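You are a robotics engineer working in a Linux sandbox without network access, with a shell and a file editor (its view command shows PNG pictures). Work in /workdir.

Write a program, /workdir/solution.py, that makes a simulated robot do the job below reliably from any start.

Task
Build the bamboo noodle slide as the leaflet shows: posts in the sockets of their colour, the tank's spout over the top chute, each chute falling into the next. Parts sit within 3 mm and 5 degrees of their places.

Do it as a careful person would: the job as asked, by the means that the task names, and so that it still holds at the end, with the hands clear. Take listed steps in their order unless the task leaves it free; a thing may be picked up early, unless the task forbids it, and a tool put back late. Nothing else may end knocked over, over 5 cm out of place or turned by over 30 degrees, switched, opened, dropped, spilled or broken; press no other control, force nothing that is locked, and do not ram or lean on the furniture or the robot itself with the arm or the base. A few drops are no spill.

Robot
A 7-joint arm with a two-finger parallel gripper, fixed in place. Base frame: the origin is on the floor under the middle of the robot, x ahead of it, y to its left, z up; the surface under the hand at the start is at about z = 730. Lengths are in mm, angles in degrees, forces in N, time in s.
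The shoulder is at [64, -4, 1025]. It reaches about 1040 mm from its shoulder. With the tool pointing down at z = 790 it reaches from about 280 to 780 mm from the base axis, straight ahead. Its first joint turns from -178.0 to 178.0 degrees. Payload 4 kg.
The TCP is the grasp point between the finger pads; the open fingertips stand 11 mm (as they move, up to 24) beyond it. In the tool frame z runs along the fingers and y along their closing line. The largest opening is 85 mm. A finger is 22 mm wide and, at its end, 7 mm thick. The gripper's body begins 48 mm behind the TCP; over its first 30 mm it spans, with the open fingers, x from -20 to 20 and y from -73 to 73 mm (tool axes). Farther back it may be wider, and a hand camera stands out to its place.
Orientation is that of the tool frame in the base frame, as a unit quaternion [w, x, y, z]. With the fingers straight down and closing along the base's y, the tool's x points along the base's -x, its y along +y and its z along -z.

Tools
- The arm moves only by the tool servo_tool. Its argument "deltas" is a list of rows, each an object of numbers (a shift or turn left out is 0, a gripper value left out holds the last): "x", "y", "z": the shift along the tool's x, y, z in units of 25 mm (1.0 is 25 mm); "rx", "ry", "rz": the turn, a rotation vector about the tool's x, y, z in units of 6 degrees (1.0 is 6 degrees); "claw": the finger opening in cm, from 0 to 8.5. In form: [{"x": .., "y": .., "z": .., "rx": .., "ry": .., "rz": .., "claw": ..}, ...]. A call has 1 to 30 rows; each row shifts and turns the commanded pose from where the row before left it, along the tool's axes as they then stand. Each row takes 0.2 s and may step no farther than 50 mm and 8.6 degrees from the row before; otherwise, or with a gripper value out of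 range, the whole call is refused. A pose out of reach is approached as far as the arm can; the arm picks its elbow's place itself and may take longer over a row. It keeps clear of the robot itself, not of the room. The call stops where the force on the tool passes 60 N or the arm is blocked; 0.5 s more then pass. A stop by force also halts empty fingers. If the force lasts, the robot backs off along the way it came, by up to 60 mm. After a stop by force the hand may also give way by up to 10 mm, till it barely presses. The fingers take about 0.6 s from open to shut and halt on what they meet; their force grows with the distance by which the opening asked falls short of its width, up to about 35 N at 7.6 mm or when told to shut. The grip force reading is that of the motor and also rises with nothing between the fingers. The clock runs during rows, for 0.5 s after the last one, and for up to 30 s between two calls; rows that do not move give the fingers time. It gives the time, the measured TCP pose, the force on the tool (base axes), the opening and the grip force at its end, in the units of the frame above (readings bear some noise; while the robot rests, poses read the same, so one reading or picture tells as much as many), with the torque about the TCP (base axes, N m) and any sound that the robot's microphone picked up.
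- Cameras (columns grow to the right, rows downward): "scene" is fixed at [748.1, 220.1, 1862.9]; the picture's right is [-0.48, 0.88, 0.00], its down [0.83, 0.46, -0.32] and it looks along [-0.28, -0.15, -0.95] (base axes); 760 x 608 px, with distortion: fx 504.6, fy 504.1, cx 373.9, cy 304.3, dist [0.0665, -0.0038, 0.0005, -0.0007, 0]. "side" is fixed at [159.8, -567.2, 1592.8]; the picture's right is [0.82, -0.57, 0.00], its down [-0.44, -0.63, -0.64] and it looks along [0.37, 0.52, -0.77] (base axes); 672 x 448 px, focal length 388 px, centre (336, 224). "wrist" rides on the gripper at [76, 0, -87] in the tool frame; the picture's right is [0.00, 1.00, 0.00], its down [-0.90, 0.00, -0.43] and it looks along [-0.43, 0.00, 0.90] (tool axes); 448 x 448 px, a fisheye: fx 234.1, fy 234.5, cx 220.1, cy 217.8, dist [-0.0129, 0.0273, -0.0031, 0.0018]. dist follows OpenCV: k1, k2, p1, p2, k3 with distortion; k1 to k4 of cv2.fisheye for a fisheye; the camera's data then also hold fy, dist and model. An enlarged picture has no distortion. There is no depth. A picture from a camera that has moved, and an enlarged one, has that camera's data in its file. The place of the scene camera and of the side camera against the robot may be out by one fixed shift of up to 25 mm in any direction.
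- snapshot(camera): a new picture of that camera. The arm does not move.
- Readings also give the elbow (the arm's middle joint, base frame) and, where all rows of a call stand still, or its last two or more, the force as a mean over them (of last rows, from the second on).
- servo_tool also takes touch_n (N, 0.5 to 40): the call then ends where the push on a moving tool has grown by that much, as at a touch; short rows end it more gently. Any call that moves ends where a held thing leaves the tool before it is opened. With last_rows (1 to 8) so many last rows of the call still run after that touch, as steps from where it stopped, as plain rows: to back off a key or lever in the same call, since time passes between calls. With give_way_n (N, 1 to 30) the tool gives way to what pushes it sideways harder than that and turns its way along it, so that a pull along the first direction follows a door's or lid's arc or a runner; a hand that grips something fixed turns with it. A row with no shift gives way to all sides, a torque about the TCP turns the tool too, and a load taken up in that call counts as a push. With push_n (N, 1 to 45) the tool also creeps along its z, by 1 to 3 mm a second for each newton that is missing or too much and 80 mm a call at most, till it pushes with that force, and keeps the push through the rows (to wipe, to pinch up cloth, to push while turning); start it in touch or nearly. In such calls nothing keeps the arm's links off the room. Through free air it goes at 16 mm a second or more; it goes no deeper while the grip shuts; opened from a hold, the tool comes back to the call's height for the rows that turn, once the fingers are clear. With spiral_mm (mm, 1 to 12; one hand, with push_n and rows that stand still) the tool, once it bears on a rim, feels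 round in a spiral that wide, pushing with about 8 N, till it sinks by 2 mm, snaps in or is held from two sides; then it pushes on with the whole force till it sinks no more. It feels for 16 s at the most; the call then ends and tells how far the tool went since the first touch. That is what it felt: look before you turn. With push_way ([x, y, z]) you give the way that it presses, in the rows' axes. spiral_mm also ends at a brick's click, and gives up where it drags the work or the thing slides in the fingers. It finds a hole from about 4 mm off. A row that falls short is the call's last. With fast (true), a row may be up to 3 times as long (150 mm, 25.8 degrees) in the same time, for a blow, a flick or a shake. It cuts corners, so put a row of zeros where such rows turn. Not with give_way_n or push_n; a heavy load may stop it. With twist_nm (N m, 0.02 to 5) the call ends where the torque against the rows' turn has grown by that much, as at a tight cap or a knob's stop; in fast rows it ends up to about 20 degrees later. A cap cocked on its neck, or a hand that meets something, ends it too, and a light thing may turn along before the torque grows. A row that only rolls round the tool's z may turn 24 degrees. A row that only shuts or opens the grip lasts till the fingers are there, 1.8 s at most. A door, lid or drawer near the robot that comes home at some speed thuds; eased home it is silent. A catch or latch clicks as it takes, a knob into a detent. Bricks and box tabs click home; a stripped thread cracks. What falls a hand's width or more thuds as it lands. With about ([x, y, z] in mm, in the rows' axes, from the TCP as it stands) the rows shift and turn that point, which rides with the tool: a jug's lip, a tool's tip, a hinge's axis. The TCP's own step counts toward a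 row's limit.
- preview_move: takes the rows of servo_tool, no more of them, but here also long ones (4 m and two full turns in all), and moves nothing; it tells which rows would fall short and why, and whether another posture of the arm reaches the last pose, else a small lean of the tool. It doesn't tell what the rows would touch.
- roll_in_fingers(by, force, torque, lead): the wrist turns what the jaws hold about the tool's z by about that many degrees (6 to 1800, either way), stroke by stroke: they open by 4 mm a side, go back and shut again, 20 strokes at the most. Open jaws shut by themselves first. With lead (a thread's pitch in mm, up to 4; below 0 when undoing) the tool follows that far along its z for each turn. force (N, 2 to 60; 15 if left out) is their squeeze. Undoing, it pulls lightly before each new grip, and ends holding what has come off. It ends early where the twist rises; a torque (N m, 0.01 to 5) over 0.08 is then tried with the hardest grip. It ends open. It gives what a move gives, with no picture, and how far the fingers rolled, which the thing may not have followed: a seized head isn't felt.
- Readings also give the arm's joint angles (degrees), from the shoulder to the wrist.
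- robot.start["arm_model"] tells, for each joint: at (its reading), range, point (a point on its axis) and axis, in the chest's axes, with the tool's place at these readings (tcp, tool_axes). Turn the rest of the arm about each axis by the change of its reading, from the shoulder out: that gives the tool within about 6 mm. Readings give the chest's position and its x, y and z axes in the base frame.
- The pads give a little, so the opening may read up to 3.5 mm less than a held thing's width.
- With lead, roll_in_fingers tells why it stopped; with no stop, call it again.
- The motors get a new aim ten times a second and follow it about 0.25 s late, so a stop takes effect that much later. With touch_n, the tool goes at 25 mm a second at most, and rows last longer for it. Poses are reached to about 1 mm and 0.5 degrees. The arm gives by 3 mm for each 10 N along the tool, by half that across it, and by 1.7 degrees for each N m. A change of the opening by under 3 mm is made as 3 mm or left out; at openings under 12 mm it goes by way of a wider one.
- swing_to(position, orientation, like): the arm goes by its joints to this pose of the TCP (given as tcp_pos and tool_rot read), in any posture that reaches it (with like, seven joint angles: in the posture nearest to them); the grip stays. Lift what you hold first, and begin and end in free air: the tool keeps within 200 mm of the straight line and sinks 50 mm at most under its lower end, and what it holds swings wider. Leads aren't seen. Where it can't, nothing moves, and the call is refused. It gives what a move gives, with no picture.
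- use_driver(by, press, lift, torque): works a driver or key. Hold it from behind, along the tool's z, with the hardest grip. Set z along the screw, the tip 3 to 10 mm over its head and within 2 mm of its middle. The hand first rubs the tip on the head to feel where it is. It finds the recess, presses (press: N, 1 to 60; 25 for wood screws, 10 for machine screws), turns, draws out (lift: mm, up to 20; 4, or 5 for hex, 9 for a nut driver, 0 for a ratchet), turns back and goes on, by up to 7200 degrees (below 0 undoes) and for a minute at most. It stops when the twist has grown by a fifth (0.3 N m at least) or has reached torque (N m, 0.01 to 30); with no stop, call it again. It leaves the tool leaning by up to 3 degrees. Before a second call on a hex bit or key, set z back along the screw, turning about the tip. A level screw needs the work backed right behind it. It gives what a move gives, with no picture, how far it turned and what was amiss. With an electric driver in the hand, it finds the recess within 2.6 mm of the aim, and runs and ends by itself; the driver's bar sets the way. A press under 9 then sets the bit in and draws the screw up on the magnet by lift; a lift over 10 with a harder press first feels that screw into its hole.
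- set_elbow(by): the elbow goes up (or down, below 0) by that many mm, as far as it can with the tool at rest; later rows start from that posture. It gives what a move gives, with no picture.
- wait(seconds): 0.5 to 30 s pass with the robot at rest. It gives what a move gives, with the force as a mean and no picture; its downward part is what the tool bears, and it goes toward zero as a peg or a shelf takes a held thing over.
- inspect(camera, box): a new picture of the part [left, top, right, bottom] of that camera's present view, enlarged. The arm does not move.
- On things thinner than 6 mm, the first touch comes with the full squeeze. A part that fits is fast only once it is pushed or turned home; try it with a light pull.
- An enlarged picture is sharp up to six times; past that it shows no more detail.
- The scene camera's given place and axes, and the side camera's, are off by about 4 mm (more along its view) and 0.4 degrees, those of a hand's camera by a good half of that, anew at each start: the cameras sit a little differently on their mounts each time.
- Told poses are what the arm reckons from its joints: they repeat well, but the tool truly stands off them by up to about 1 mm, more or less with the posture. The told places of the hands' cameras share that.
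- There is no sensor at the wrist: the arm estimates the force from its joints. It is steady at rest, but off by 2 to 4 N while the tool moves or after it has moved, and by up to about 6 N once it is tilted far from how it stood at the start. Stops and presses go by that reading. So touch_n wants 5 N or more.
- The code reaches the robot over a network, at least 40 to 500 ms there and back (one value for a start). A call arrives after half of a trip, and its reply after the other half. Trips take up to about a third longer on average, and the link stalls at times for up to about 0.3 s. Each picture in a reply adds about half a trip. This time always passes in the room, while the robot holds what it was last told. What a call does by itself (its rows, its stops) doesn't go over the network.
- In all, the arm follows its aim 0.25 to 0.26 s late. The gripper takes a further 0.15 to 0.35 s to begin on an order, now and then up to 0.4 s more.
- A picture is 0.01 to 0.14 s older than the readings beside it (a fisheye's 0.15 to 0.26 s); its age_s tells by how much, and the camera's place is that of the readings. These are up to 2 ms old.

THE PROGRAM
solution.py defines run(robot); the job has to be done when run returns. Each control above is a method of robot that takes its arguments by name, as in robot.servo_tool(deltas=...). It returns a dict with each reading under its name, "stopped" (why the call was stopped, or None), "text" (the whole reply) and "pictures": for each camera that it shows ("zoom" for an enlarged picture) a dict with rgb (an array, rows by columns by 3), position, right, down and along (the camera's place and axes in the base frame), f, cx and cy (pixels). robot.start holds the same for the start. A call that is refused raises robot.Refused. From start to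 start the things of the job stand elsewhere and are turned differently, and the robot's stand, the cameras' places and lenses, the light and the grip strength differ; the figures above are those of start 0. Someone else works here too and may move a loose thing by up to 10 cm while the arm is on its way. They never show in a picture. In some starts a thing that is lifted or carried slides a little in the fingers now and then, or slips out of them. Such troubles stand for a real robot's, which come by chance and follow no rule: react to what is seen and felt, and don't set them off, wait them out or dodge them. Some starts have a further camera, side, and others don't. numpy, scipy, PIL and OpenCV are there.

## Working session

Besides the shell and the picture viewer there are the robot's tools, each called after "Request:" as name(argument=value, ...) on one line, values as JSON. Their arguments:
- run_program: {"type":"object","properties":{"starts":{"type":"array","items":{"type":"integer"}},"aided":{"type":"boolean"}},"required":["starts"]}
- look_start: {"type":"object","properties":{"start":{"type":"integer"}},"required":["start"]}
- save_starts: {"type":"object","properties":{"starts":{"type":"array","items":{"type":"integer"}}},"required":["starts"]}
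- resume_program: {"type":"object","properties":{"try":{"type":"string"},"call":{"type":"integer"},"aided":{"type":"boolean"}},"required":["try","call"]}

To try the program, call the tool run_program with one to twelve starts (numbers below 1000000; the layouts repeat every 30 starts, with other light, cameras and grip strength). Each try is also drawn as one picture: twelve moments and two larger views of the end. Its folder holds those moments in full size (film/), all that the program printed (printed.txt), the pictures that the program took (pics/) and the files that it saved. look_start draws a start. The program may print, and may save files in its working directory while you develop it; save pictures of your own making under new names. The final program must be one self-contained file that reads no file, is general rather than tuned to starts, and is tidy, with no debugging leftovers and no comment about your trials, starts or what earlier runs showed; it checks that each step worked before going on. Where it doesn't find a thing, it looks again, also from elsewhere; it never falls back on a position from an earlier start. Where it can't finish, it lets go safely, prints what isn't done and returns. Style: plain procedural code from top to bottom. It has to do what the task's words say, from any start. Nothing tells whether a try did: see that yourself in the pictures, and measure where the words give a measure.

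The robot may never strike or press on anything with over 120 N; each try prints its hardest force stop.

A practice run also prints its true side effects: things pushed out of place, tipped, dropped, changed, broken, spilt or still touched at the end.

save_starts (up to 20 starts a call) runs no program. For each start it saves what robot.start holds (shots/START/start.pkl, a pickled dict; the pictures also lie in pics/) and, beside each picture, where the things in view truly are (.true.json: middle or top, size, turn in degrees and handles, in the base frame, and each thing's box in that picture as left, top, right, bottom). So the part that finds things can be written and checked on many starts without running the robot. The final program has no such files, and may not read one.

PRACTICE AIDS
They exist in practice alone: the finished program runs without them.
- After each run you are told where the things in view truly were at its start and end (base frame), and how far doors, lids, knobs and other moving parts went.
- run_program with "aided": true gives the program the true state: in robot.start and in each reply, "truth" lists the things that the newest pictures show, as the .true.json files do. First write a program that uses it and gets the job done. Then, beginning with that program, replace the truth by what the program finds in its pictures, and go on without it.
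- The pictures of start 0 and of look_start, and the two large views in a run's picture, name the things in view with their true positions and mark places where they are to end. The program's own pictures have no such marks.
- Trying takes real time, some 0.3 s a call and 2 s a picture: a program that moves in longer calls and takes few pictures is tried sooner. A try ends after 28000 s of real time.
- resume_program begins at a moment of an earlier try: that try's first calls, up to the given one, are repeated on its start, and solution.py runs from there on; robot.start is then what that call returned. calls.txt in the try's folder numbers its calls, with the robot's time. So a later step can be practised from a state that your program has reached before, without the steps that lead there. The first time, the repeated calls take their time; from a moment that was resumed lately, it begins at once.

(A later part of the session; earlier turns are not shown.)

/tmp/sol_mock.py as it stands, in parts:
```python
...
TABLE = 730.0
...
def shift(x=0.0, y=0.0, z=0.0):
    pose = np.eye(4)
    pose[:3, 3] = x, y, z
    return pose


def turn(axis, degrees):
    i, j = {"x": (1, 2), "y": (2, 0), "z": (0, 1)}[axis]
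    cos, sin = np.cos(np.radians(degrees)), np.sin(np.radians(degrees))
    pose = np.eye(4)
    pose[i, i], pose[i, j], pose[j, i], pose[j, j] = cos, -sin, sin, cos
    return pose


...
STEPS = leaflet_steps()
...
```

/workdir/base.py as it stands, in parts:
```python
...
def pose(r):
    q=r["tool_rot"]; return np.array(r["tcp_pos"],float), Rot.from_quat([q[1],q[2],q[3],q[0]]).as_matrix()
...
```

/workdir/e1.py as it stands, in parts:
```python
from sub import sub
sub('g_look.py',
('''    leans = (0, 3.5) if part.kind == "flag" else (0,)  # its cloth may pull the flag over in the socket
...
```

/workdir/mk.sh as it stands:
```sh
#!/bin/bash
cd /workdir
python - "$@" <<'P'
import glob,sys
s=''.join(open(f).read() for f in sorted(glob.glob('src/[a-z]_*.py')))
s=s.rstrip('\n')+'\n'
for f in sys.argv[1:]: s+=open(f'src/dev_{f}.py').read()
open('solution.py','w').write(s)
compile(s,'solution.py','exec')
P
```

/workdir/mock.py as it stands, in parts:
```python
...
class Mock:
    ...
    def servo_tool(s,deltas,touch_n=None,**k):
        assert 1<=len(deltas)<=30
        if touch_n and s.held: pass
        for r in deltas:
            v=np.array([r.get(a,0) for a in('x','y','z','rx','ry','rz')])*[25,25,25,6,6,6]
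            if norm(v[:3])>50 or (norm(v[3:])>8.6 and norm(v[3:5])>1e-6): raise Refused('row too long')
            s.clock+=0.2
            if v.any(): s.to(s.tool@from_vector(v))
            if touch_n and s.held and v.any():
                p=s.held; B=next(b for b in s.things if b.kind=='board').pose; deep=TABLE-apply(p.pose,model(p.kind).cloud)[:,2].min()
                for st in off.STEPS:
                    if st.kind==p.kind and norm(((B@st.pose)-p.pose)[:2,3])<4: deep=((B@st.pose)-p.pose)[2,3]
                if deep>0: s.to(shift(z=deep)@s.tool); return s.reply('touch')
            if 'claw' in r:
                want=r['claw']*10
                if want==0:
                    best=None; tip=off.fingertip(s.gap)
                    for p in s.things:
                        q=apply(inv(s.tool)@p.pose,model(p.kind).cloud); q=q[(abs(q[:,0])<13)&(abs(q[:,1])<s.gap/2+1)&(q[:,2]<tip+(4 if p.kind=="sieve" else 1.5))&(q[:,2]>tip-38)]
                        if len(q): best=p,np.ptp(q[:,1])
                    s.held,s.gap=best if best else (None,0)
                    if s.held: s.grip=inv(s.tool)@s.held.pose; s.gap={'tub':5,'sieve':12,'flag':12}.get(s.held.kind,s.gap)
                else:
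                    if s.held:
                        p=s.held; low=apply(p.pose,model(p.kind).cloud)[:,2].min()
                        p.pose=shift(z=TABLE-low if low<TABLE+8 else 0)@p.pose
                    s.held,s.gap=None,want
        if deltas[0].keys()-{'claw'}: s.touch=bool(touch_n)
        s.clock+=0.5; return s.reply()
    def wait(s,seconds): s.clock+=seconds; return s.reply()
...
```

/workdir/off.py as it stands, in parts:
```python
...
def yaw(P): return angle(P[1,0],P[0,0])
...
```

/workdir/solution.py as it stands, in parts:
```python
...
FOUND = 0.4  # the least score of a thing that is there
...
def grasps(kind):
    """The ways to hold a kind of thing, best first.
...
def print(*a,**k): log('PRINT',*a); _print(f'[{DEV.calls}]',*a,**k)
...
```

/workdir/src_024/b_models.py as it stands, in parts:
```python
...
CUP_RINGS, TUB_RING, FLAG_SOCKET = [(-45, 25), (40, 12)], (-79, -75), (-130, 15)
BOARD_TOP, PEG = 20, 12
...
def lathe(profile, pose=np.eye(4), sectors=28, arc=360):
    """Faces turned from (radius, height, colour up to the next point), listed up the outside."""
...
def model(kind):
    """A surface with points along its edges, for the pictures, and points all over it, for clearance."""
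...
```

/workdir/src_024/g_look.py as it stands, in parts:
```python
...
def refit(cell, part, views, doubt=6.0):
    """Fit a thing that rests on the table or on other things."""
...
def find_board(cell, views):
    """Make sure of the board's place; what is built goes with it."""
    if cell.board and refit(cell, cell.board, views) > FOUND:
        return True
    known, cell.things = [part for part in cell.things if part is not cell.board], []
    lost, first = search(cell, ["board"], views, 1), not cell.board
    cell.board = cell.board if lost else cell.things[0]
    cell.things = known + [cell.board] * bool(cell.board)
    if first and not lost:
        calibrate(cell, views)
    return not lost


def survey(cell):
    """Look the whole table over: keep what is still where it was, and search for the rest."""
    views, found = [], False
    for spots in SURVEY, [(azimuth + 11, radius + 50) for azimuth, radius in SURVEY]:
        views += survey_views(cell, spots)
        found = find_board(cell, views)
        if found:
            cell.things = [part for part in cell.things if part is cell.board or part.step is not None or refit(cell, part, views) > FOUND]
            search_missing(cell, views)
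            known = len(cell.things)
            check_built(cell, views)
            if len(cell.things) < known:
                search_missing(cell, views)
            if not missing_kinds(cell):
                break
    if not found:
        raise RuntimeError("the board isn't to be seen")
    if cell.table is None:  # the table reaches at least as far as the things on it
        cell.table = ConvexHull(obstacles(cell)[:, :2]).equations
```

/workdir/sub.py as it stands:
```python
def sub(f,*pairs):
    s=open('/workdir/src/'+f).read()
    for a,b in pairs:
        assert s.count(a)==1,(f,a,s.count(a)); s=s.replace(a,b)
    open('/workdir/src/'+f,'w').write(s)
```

```bash
cd /workdir; cat src/a_head.py src/e_search.py; sed -n 18,172p src/b_models.py
```

```text
"""Build the bamboo noodle slide.

Every part has a coloured surface model. The models are fitted to edges in the hand camera's
pictures, on the table, in the fingers and in place; they also serve to plan clear grasps and paths.
Lengths are in mm, angles in degrees, and poses are 4 x 4 matrices in the base frame.
"""
from functools import lru_cache
from itertools import product
from types import SimpleNamespace

import cv2
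import numpy as np
from numpy.linalg import inv, norm
from scipy.spatial import ConvexHull, cKDTree
from scipy.spatial.transform import Rotation

TABLE = 730.0


# ---------------------------------------------------------------- poses

def shift(x=0.0, y=0.0, z=0.0):
    pose = np.eye(4)
    pose[:3, 3] = x, y, z
    return pose


def turn(axis, degrees):
    i, j = {"x": (1, 2), "y": (2, 0), "z": (0, 1)}[axis]
    cos, sin = np.cos(np.radians(degrees)), np.sin(np.radians(degrees))
    pose = np.eye(4)
    pose[i, i], pose[i, j], pose[j, i], pose[j, j] = cos, -sin, sin, cos
    return pose


def from_vector(vector):
    """The pose of a shift and a rotation vector."""
    pose = shift(*vector[:3])
    pose[:3, :3] = cv2.Rodrigues(np.radians(np.asarray(vector[3:], float)))[0]
    return pose


def to_vector(pose):
    return np.r_[pose[:3, 3], Rotation.from_matrix(pose[:3, :3]).as_rotvec(degrees=True)]


def apply(pose, points):
    return points @ pose[:3, :3].T + pose[:3, 3]


def apart(first, second):
    """The distance and the angle between two poses."""
    vector = to_vector(inv(first) @ second)
    return norm(vector[:3]), norm(vector[3:])


def unit(vectors):
    return vectors / (norm(vectors, axis=-1, keepdims=True) + 1e-9)


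def angle(sine, cosine):
    return np.degrees(np.arctan2(sine, cosine))


# ---------------------------------------------------------------- finding things on the table

GRID = 3.0
FOUND = 0.4  # the least score of a thing that is there
CORNER, FAR_CORNER = np.array([150.0, -800.0]), np.array([1050.0, 850.0])
ROUND = (*POSTS, "cup", "tub", "sieve", "lid")


def resting(kind, pose):
    """The pose, lowered or raised onto the table."""
    return shift(z=TABLE - apply(pose, model(kind).cloud)[:, 2].min()) @ pose


def rests(kind, fallen):
    """The ways in which a kind of thing may lie on the table."""
    if kind == "flag":
        return [turn("x", 90) @ turn("z", -8), turn("x", -90) @ turn("z", 8)]
    others = {"cup": [turn("y", 82.3), DOWN], "tank": [turn("y", 90) @ turn("z", roll) for roll in range(70, 300, 31)] + [DOWN],
              "chute": [turn("x", roll) @ turn("y", -6) for roll in (82.8, -82.8, 180)], **dict.fromkeys(POSTS, [turn("y", 90)])}
    return [np.eye(4)] + others.get(kind, []) * fallen


def mosaic(cell, views, height):
    """The views laid together on a level plane, on which things of that height come out sharp."""
    x, y = np.meshgrid(*[np.arange(low, high, GRID, np.float32) for low, high in zip(CORNER, FAR_CORNER)])
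    points = np.dstack([x, y, np.full_like(x, TABLE + height)])
    total, weights = features(COLOURS["table"]), 1
    for view in views:
        to_eye = inv(view.told @ cell.mount).astype(np.float32)
        free = np.pad(np.ones(np.array(view.image.shape[:2]) - 2, np.uint8), 1)
        for quad in project(view, apply(to_eye, view.fingers.quads)):
            cv2.fillConvexPoly(free, quad.astype(np.int32), 0)
        pixels = project(view, apply(to_eye, points))
        weight = sample(cv2.distanceTransform(free, cv2.DIST_L2, 3), pixels)[..., None] ** 2
        total, weights = total + weight * sample(view.image, pixels), weights + weight
    return total / weights


def top_view(kind, pose):
    """A picture of the thing from above, its outline with a rim of table, and the height that shows most."""
    shape, half = model(kind), int(model(kind).radius / GRID) + 3
    view = SimpleNamespace(f=4000 / GRID, centre=np.zeros(2))
    eye = shift(z=TABLE + 4000) @ turn("x", 180)
    u, v = np.meshgrid(*[np.arange(-half, half + 1.0)] * 2)
    depth, colour, number = cast(view, eye, [(shape, pose)], np.c_[u.ravel(), -v.ravel()])
    picture = cv2.GaussianBlur(features(colour).reshape(*u.shape, 3), (0, 0), 0.7)
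    mask = cv2.dilate((number == 0).reshape(u.shape).astype(np.float32), np.ones((5, 5)))
    return picture, mask, 4000 - np.percentile(depth[number == 0], 30)


def agreement(ground, picture, mask, yaw):
    """For each place on the ground, how well the picture fits there when turned by the yaw."""
    spin = cv2.getRotationMatrix2D((len(mask) // 2,) * 2, -float(yaw), 1)
    pattern, weight = cv2.warpAffine(picture, spin, mask.shape), cv2.warpAffine(mask, spin, mask.shape)
    weight /= weight.sum()
    pattern -= np.tensordot(weight, pattern)
    shared = sum(cv2.filter2D(ground[..., k], -1, pattern[..., k] * weight) for k in range(3))
    variety = cv2.filter2D((ground ** 2).sum(2), -1, weight) - (cv2.filter2D(ground, -1, weight) ** 2).sum(2)
    return 2 * shared / (np.tensordot(weight, pattern ** 2).sum() + variety)


def guesses(cell, kind, rest, level, views, count):
    """Things of a kind at the free places, at a level over the table, where its top view fits the views best."""
    pose = shift(z=level) @ resting(kind, shift(*-apply(rest, model(kind).middle)) @ rest)
    picture, mask, height = top_view(kind, pose)
    ground = mosaic(cell, views, 0 if kind == "leaflet" else height)
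    yaws, flips = np.arange(0, 360, 15 if len(mask) < 50 else 7.5), (0, 180)
    if kind == "leaflet":
        yaws, flips = np.arange(-45, 46, 3), (0,)  # it faces the robot, and only its front edge lies on the table
        mask[:, np.argmax(mask.any(0)) + 7:] = 0
        mask = cv2.dilate(mask, np.ones((13, 7)))
    elif kind in ROUND and abs(rest[2, 2]) > 0.99:
        yaws = flips = (0,)
    scores = [agreement(ground, picture, mask, yaw) for yaw in yaws]
    if kind in POSTS and rest[2, 2] > 0.99:  # under its top, a post is green at every height
        picture, mask, _ = top_view(kind, resting(kind, DOWN))
        scores[0] += np.mean([agreement(mosaic(cell, views, z), picture, mask, 0)
                              for z in np.linspace(5, POSTS[kind][0] - 20, 4)], 0) * height / 80
    best, which = np.max(scores, 0), np.argmax(scores, 0)
    rows, columns = np.nonzero(best == cv2.dilate(best, np.ones((11, 11))))
    options = []
    for k in np.argsort(-best[rows, columns]):
        place = shift(*CORNER + GRID * np.array([columns[k], rows[k]])) @ turn("z", yaws[which[rows[k], columns[k]]])
        if beyond_table(cell, place[None, :2, 3]) < 120 and not crowded(cell, thing(kind, place @ pose)):
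            options += [thing(kind, place @ turn("z", flip) @ pose) for flip in flips]
        if len(options) >= count * len(flips):
            break
    return options


def beyond_table(cell, points):
    """How far the points lie outside the part of the table that is known."""
    return 0 if cell.table is None else (points @ cell.table[:, :2].T + cell.table[:, 2]).max()


def crowded(cell, part):
    """Whether much of the part would lie on the surface of a thing that is known already."""
    points = apply(part.pose, model(part.kind).cloud[::5])
    points = points[points[:, 2] > points[:, 2].min() + 8]
    return any((model(other.kind).tree.query(apply(inv(other.pose), points), distance_upper_bound=6)[0] < 6).mean() > 0.15
               for other in cell.things)


def search(cell, kinds, views, spare=3, fallen=False, level=0):
    """Add the things of these kinds that the views show to the cell. Gives the kinds not found.

    With a level, they are looked for that far over the table, where they may lie askew on other things.
    """
    options = [option for kind in dict.fromkeys(kinds) for rest in rests(kind, fallen)
               for option in guesses(cell, kind, rest, level, views, kinds.count(kind) + spare)]
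    missing = list(kinds)
    for least in (0.6, 0.5, FOUND):  # the plain ones first, since they may hide some of the others
        for option in options:
            fit(cell, option, views, np.full(6, 10) if level else ON_TABLE, doubt=6 + model(option.kind).radius / 12)
        options.sort(key=lambda option: -option.score * option.edges / (option.edges + model(option.kind).radius))
        for option in options:
            if option.kind in missing and option.score > least and option.edges > 80 and not crowded(cell, option):
                cell.things.append(option)
                missing.remove(option.kind)
        options = [option for option in options if option.kind in missing and option.score > 0.2 and not crowded(cell, option)]
    return missing


def lathe(profile, pose=np.eye(4), sectors=28, arc=360):
    """Faces turned from (radius, height, colour up to the next point), listed up the outside."""
    around = np.radians(np.linspace(0, arc, sectors + 1))
    rings = [apply(pose, np.c_[r * np.cos(around), r * np.sin(around), np.full(sectors + 1, z)])
             for r, z, *_ in profile]
    return [(np.array([low[k], low[k + 1], high[k + 1], high[k]]), point[2])
            for point, low, high in zip(profile, rings, rings[1:]) for k in range(sectors)]


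def block(low, high, colour, pose=np.eye(4)):
    corners = apply(pose, np.array([[x, y, z] for x in (low[0], high[0]) for y in (low[1], high[1])
                                    for z in (low[2], high[2])], float))
    sides = [0, 1, 3, 2], [4, 6, 7, 5], [0, 4, 5, 1], [2, 3, 7, 6], [0, 2, 6, 4], [1, 5, 7, 3]
    return [(corners[side], colour) for side in sides]


def peg_hole(colour):
    return [(0, PEG, "black"), (10.3, PEG, "black"), (10.3, 1.5, colour), (11.8, 0, colour)]


def board_faces():
    faces = block((-164.1, -134, 0), (164.1, 134, BOARD_TOP), "wood")
    for colour, (_, sockets) in POSTS.items():
        wall = [(20.4, 0, colour), (20.4, 17.2, colour), (16.9, 17.2, colour), (15.4, 15.7, colour), (15.4, 0)]
        for socket in sockets:
            faces += lathe(wall, shift(*socket, BOARD_TOP))
    for ring, radius in zip([*CUP_RINGS, TUB_RING], (25.7, 25.7, 52.6)):
        bead = [(radius + out, z, "black") for out, z in ((2.3, 0), (2.3, 3.3), (1, 4.7), (-1, 4.7), (-2.3, 3.3), (-2.3, 0))]
        faces += lathe(bead, shift(*ring, BOARD_TOP), 36)
    return faces + lathe([(11.8, 0, "black"), (11.8, 23.5, "black"), (6.7, 23.5, "black"), (6.7, 0)], shift(*FLAG_SOCKET, BOARD_TOP))


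def post_faces(colour):
    shoulder = POSTS[colour][0]
    profile = [(0, 0, "green"), (13.5, 0, "green"), (15, 1.5, "green"), (15, 22.5, colour), (15, 35.2, "green")]
    for node in range(75, shoulder - 10, 75):
        profile += [(15, node - 1.2, "pale"), (16, node, "pale"), (15, node + 1.2, "green")]
    return lathe(profile + [(15, shoulder, "green"), (10, shoulder, "pale"), (10, shoulder + PEG - 1.5, "pale"),
                            (8.5, shoulder + PEG, "pale"), (0, shoulder + PEG)])


def chute_faces():
    """The open end lies toward +x, and the feet stand on z = 0."""
    along = CHUTE_RIM @ turn("y", 90) @ turn("z", -90)
    pipe = [(19.5, -100, "pale"), (23.2, -100, "green"), (23.2, 0, "green"), (23.2, 100, "pale"), (19.5, 100, "lining"),
            (19.5, 0, "lining"), (19.5, -100)]
    end_wall = [(0, -99.5, "pale"), (19.5, -99.5, "pale"), (19.5, -95, "lining"), (0, -95)]
    faces = lathe(pipe, along, 14, 180) + lathe(end_wall, along, 14, 180)
    for low, high in ((-100, 19.5), (100, 23.2)), ((-100, -23.2), (100, -19.5)), ((-99.5, -19.5), (-95, 19.5)):
        faces += block((*low, -0.1), (*high, 0), "pale", CHUTE_RIM)[-1:]
    for x, height in (-50, 32), (50, 22):
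        faces += lathe([*peg_hole("lining"), (17, 0, "lining"), (17, height)], shift(x), 20)
    return faces


def faces_of(kind):
    """The faces of a kind of thing, upright, with the middle of its underside at the origin."""
    if kind in POSTS:
        return post_faces(kind)
    if kind == "board":
        return board_faces()
    if kind == "chute":
        return chute_faces()
    if kind == "cup":
        return lathe([(0, 0, "blue"), (21.3, 0, "blue"), (27.8, 48, "blue"), (25, 48, "china"), (20, 5, "china"), (0, 5)])
    if kind == "tub":
        return lathe([(0, 0, "staves"), (49.7, 0, "staves"), (49.7, 41.5, "wood"), (45.3, 41.5, "staves"),
                      (45.3, 5, "staves"), (0, 5)], sectors=36)
    if kind == "sieve":
        return lathe([(0, 0, "orange"), (30, 0, "orange"), (44, 28, "orange"), (52, 28, "orange"), (52, 32, "orange"),
                      (42, 32, "wicker"), (28, 2.5, "wicker"), (0, 2.5)], sectors=36)
    if kind == "tank":
        return lathe([*peg_hole("green"), (27, 0, "green"), (27, 14.3, "pale"), (27.7, 15.5, "pale"),
                      (27, 16.7, "green"), (27, 60, "green"), (23, 60, "hollow"), (23, 20, "hollow"), (0, 20)]
                     ) + lathe([(5, 0, "pale"), (5, 36, "pale"), (0, 36)], shift(25, 0, 27) @ turn("y", 93), 16)
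    if kind == "lid":
        return lathe([(0, 0, "wood"), (22.4, 0, "wood"), (22.4, 7, "wood"), (27.9, 7, "wood"), (27.9, 12, "wood"),
                      (8.6, 12, "black"), (8.6, 28, "black"), (0, 28)])
    if kind == "flag":
        pole = [(0, 0, "pale"), (4.8, 0, "pale"), (6, 1.2, "pale"), (6, 160, "pale"), (0, 160)]
        return lathe(pole, sectors=16) + block((5, -1, 54), (40.3, 1, 155), "red")
    sheet = block((0, -210, 0), (1, 210, 312), "white", turn("y", 28.5))
    return sheet + block((2, -210, 0), (185, 210, 1), "china")  # the leaflet, leaning back over its foot


def features(rgb):
    """Brightness and two hues on a log scale, so that steps in them don't depend on the light."""
    mix = np.array([[0.2, 0.2, 0.2], [1, -1, 0], [0.4, 0.4, -0.8]], np.float32)
    return np.log(np.asarray(rgb, np.float32) + 12) @ mix.T


def surface(faces):
    quads = np.array([quad for quad, _ in faces])
    normals = unit(np.cross(quads[:, 2] - quads[:, 0], quads[:, 3] - quads[:, 1]))
    return SimpleNamespace(quads=quads, normals=normals, colours=np.array([COLOURS[name] for _, name in faces], float))


@lru_cache(None)
def model(kind):
    """A surface with points along its edges, for the pictures, and points all over it, for clearance."""
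    shape = surface(faces_of(kind))
    edges, cloud = {}, []
    for face, quad in enumerate(shape.quads):
        for ends in zip(quad.round(3), np.roll(quad, -1, 0).round(3)):
            edges.setdefault(tuple(sorted(map(tuple, ends))), []).append(face)
        a, b, c, d = quad
        across = np.linspace(0, 1, 2 + int(max(norm(b - a), norm(c - d)) / 9))[:, None, None]
        up = np.linspace(0, 1, 2 + int(norm(d - a) / 9))[:, None]
        cloud.append(((a + across * (b - a)) * (1 - up) + (d + across * (c - d)) * up).reshape(-1, 3))
    samples = []
    for ends, (first, *others) in edges.items():
        start, run = np.array(ends[0]), np.subtract(ends[1], ends[0])
        second = others[0] if others else first
        crisp = (not others or shape.normals[first] @ shape.normals[second] < 0.85
                 or (shape.colours[first] != shape.colours[second]).any())
        count = int(np.ceil(norm(run) / 6))
        samples += [(start + run * (k + 0.5) / count, unit(run), (first, second), crisp) for k in range(count)]
    shape.points, shape.tangents, shape.sides, shape.crisp = map(np.array, zip(*samples))
    cloud = np.vstack(cloud)
    shape.cloud = cloud[np.unique((cloud / 3).round(), axis=0, return_index=True)[1]]
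    shape.tree = cKDTree(shape.cloud)
    shape.low, shape.high = cloud.min(0), cloud.max(0)
    shape.middle, shape.radius = (shape.low + shape.high) / 2, norm(shape.high - shape.low) / 2
    return shape


def fingertip(gap):
    """How far the fingertips stand beyond the TCP."""
    return np.sqrt(57.5 ** 2 - (gap / 2 - 5.5) ** 2) - 33


def finger_faces(gap, tool):
    """The fingers and their links, as far as they hide things from the hand camera."""
    side, tip = gap / 2, fingertip(gap)
    faces = block((-20, -40, -95), (20, 40, -55), "black", tool)
    for half in tool, tool @ turn("z", 180):
        inner = half @ shift(0, 12.7, -78) @ turn("x", -angle(side - 5.5, tip + 33))
        outer = half @ shift(0, side + 22, tip - 53) @ turn("x", 45 - side * 0.85)
        faces += block((-11, side + 0.8, tip - 38), (11, side + 9, tip), "black", half)
        faces += block((-8, side + 7, tip - 45), (8, side + 16, tip - 4), "black", half)
        faces += block((-19.5, -6, 0), (19.5, 9, 63), "black", inner) + block((-14, -8, -70), (14, 8, 8), "black", outer)
    return faces


def hand_boxes(gap):
    """The low and high corners of boxes round the hand, in the tool frame."""
    side, tip = gap / 2, fingertip(gap)
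    finger = [((-11, side, tip - 38), (11, side + 7.5, tip)), ((-11, side + 7, tip - 38), (11, side + 13, tip - 6)),
              ((-14, side, tip - 45), (14, side + 20, tip - 30)), ((-19.5, side, tip - 62), (19.5, side + 31, tip - 42))]
    finger += [((x0, -y1, z0), (x1, -y0, z1)) for (x0, y0, z0), (x1, y1, z1) in finger]
    links = 63 + gap / 8.5
    return np.array(finger + [
        ((-19.5, -links, -95), (19.5, links, -48)), ((-32, -43, -110), (32, 43, -78)),
        ((-40, -28, -310), (40, 28, -95)), ((-28, -40, -310), (28, 40, -95)), ((-55, -18, -122), (-30, 18, -85)),
        ((30, -17, -125), (102, 17, -76)), ((30, -46, -170), (82, 46, -138))])
```

```bash
cd /workdir; sed -n '/STEP 16 flag/,$p' /tmp/021_start7/log.txt | grep -E "twist|flag|gripped" | head -24 | cut -c1-170
python - <<'P'
s=open('/workdir/mock.py').read()
s=s.replace("""                        p.pose=shift(z=TABLE-low if low<TABLE+8 else 0)@p.pose
""","""                        p.pose=shift(z=TABLE-low if low<TABLE+8 else 0)@p.pose
                        seat=next(b for b in s.things if b.kind=='board').pose@off.STEPS[-1].pose
                        if p.kind=='flag' and norm((seat-p.pose)[:3,3])<10: p.pose=seat@turn('z',off.yaw(inv(seat)@p.pose))
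""")
open('/workdir/mock.py','w').write(s)
P
(timeout 500 python mock.py 021_start7 2>&1 | tail -8) & (timeout 500 python mock.py 022_start36 2>&1 | tail -8); wait
```

```text
[645 610s] ==== STEP 16 flag real 176
[645 610s] take flag [ 673.73 -311.31  736.6 ] cost 14.1 tilt 0 joints [-24.  67.  46.   0.  67. -72.] goal [ 505.29 -222.23  736.6 ] w 12
[649 614s]    fit flag 0.89 n121 d [-0.03 -0.13  0.    0.   -0.    0.04] at [ 673.76 -311.43  736.6 ]
[652 616s]    fit flag 0.88 n99 d [-0.   -0.12  0.    0.   -0.   -0.04] at [ 673.66 -311.43  736.6 ]
[656 621s]   gripped 12 off [-0. -0. -0. -0. -0. -0.] j3 0.0
[659 623s]    fits flag 0.84 n65 d [-0.01 -0.15  0.4   0.03 -0.04  0.01] at [ 673.66 -311.58  771.97]
[662 626s]    fits flag 0.85 n64 d [0.02 0.09 0.13 0.14 0.21 0.01] at [ 505.32 -222.15  796.82]
[666 627s]    fits flag 0.85 n64 d [-0.    0.06  0.03  0.14  0.26  0.01] at [ 505.34 -222.11  796.94]
[675 636s]    fit flag 0.88 n99 d [-0.07 -0.18 -0.    0.   -0.   -0.02] at [ 505.25 -222.41  736.6 ]
[675 636s] ==== STEP 16 flag real 201
[675 636s] take flag [ 505.25 -222.41  736.6 ] cost 5.2 tilt 55 joints [-60.  67.  77. -47.  77. 149.] goal [654.78   1.94 750.  ] w 12
[680 641s]    fit flag 0.87 n70 d [-0.03 -0.06  0.   -0.    0.    0.03] at [ 505.18 -222.46  736.6 ]
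[683 643s]    fit flag 0.87 n71 d [-0.11 -0.18 -0.   -0.   -0.   -0.01] at [ 505.15 -222.59  736.6 ]
[687 647s]   gripped 12 off [-0. -0. -0. -0. -0.  0.] j3 0.0
[690 649s]    fits flag 0.81 n47 d [ 0.03  0.07  0.28 -0.36 -0.1  -0.  ] at [ 505.18 -222.51  771.43]
[695 658s]    fits flag 0.81 n47 d [-0.09  0.26  0.07 -0.23 -0.03  0.16] at [ 697.22  -28.96 1121.3 ]
[700 661s]    fits flag 0.81 n47 d [ 0.14 -0.34 -0.16  0.06  0.04 -0.27] at [726.29 -21.29 808.92]
[711 672s]    fits flag 0.83 n52 d [ 0.01 -0.12  0.19 -0.05 -0.02 -0.13] at [654.9    1.69 749.97]
[711 672s] ==== STEP 16 flag real 213
[711 672s] twist 75.1 75.10789587373219 tilt 12
[716 677s]    fits flag 0.75 n92 d [-0.32 -0.5  -0.19  0.19  0.47  1.11] at [653.99   1.12 749.91]
[719 679s]    fits flag 0.88 n101 d [-0.1  -0.36 -0.28  0.43  0.27  0.73] at [654.46   1.71 749.75]
[723 683s]   gripped 12 off [ 0. -0.  0.  0. -0. -0.] j3 0.0
[730 691s]    fits flag 0.83 n99 d [-0.13  3.1  -0.13  1.16 -0.38  0.08] at [655.2    6.66 749.53]
MOCK: hand hits -0.7 [405.63 -52.04 791.81] 264
[761] The noodle slide is built.
end 762 741 [('cup', 0.0), ('cup', 0.0), ('tub', 0.0), ('sieve', 0.1), ('red', 0.0), ('red', 0.1), ('chute', 0.1), ('yellow', 0.0), ('yellow', 0.1), ('chute', 0.1), ('white', 0.1), ('blue', 0.0), ('blue', 0.1), ('chute', 0.1), ('tank', 0.1), ('lid', 0.1), ('flag', 0.0)]
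MOCK: hand hits -0.4 [429.22 111.54 791.71] 220
[763] The noodle slide is built.
end 764 731 [('cup', 0.0), ('cup', 0.0), ('tub', 0.0), ('sieve', 0.0), ('red', 0.1), ('red', 0.1), ('chute', 0.1), ('yellow', 0.1), ('yellow', 0.1), ('chute', 0.1), ('white', 0.0), ('blue', 0.1), ('blue', 0.1), ('chute', 0.1), ('tank', 0.1), ('lid', 0.1), ('flag', 0.0)]
```

```bash
cd /workdir; ./mk.sh; cp solution.py solution_025.py; wc solution.py; awk '{ if (length($0)>130) print FILENAME": "FNR": "length($0) }' solution.py; python -m pyflakes solution.py 2>&1 | head; grep -n "open(\|pickle\|DEV\|truth\|import " solution.py; tail -32 solution.py; python - <<'P'
import ast,re
s=open('/workdir/solution.py').read(); t=ast.parse(s)
names=[n.name for n in t.body if isinstance(n,ast.FunctionDef)]+[x.id for n in t.body if isinstance(n,ast.Assign) for tt in n.targets for x in ast.walk(tt) if isinstance(x,ast.Name)]
print([n for n in names if len(re.findall(r'\b'+n+r'\b',s))<2])
P
```

```text
 1511  9968 75178 solution.py
solution.py: 111: 133
solution.py: 1257: 139
python3.13: No module named pyflakes
7:from functools import lru_cache
8:from itertools import product
9:from types import SimpleNamespace
11:import cv2
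12:import numpy as np
13:from numpy.linalg import inv, norm
14:from scipy.spatial import ConvexHull, cKDTree
15:from scipy.spatial.transform import Rotation
        rise(cell, max(cell.aim[2, 3], TABLE + 400))
    except (RuntimeError, cell.robot.Refused) as trouble:
        print(f"The hand isn't clear: {trouble}.")
    print("Not done:", ", ".join(f"{STEPS[number].kind} (step {number + 1})" for number in open_steps(cell)) or "the last check")


def run(robot):
    cell = SimpleNamespace(robot=robot, things=[], tried=[], board=None, table=None, mount=np.eye(4), held=None, grip=None)
    note(cell, robot.start)
    cell.aim = cell.tool
    unsure, troubles = True, []
    for _ in range(80):
        try:
            if cell.held:
                put_aside(cell)
            if not open_steps(cell):
                survey(cell)
                if open_steps(cell):
                    raise RuntimeError(f"the {STEPS[open_steps(cell)[0]].kind} has left its place")
                print("The noodle slide is built.")
                return
            if unsure:
                survey(cell)
            unsure = False
            do_step(cell, open_steps(cell)[0])
        except (RuntimeError, cell.robot.Refused) as trouble:
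            print(f"Looking again, since {trouble}.")
            unsure = True
            troubles.append((len(open_steps(cell)), str(trouble)))
            if len(troubles) == 20 or troubles.count(troubles[-1]) == 4:
                break
    give_up(cell)
[]
```

```bash
cd /workdir; python - <<'P'
from sub import sub
sub('b_models.py',('''    return faces + lathe([(11.8, 0, "black"), (11.8, 23.5, "black"), (6.7, 23.5, "black"), (6.7, 0)], shift(*FLAG_SOCKET, BOARD_TOP))
''','''    sleeve = [(11.8, 0, "black"), (11.8, 23.5, "black"), (6.7, 23.5, "black"), (6.7, 0)]
    return faces + lathe(sleeve, shift(*FLAG_SOCKET, BOARD_TOP))
'''))
sub('g_look.py',('''            cell.things = [part for part in cell.things if part is cell.board or part.step is not None or refit(cell, part, views) > FOUND]
''','''            cell.things = [part for part in cell.things
                           if part is cell.board or part.step is not None or refit(cell, part, views) > FOUND]
'''))
P
./mk.sh; cp solution.py solution_025.py; cp -r src src_025; wc src/[a-h]_*.py; python -c "
import solution as s; print(len(s.model('board').cloud), len(s.grasps('flag tip')))"; rm -rf __pycache__; df -h /workdir | tail -1
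```

```text
   64   225  1758 src/a_head.py
  215  1559 11178 src/b_models.py
  106   601  4465 src/c_arm.py
  164  1130  8944 src/d_vision.py
  123   888  6867 src/e_search.py
  334  2670 19104 src/f_plan.py
  266  1558 11941 src/g_look.py
  241  1340 10968 src/h_task.py
 1513  9971 75225 total
4591 108
/dev/vda        252G  6.2G   75G   8% /
```

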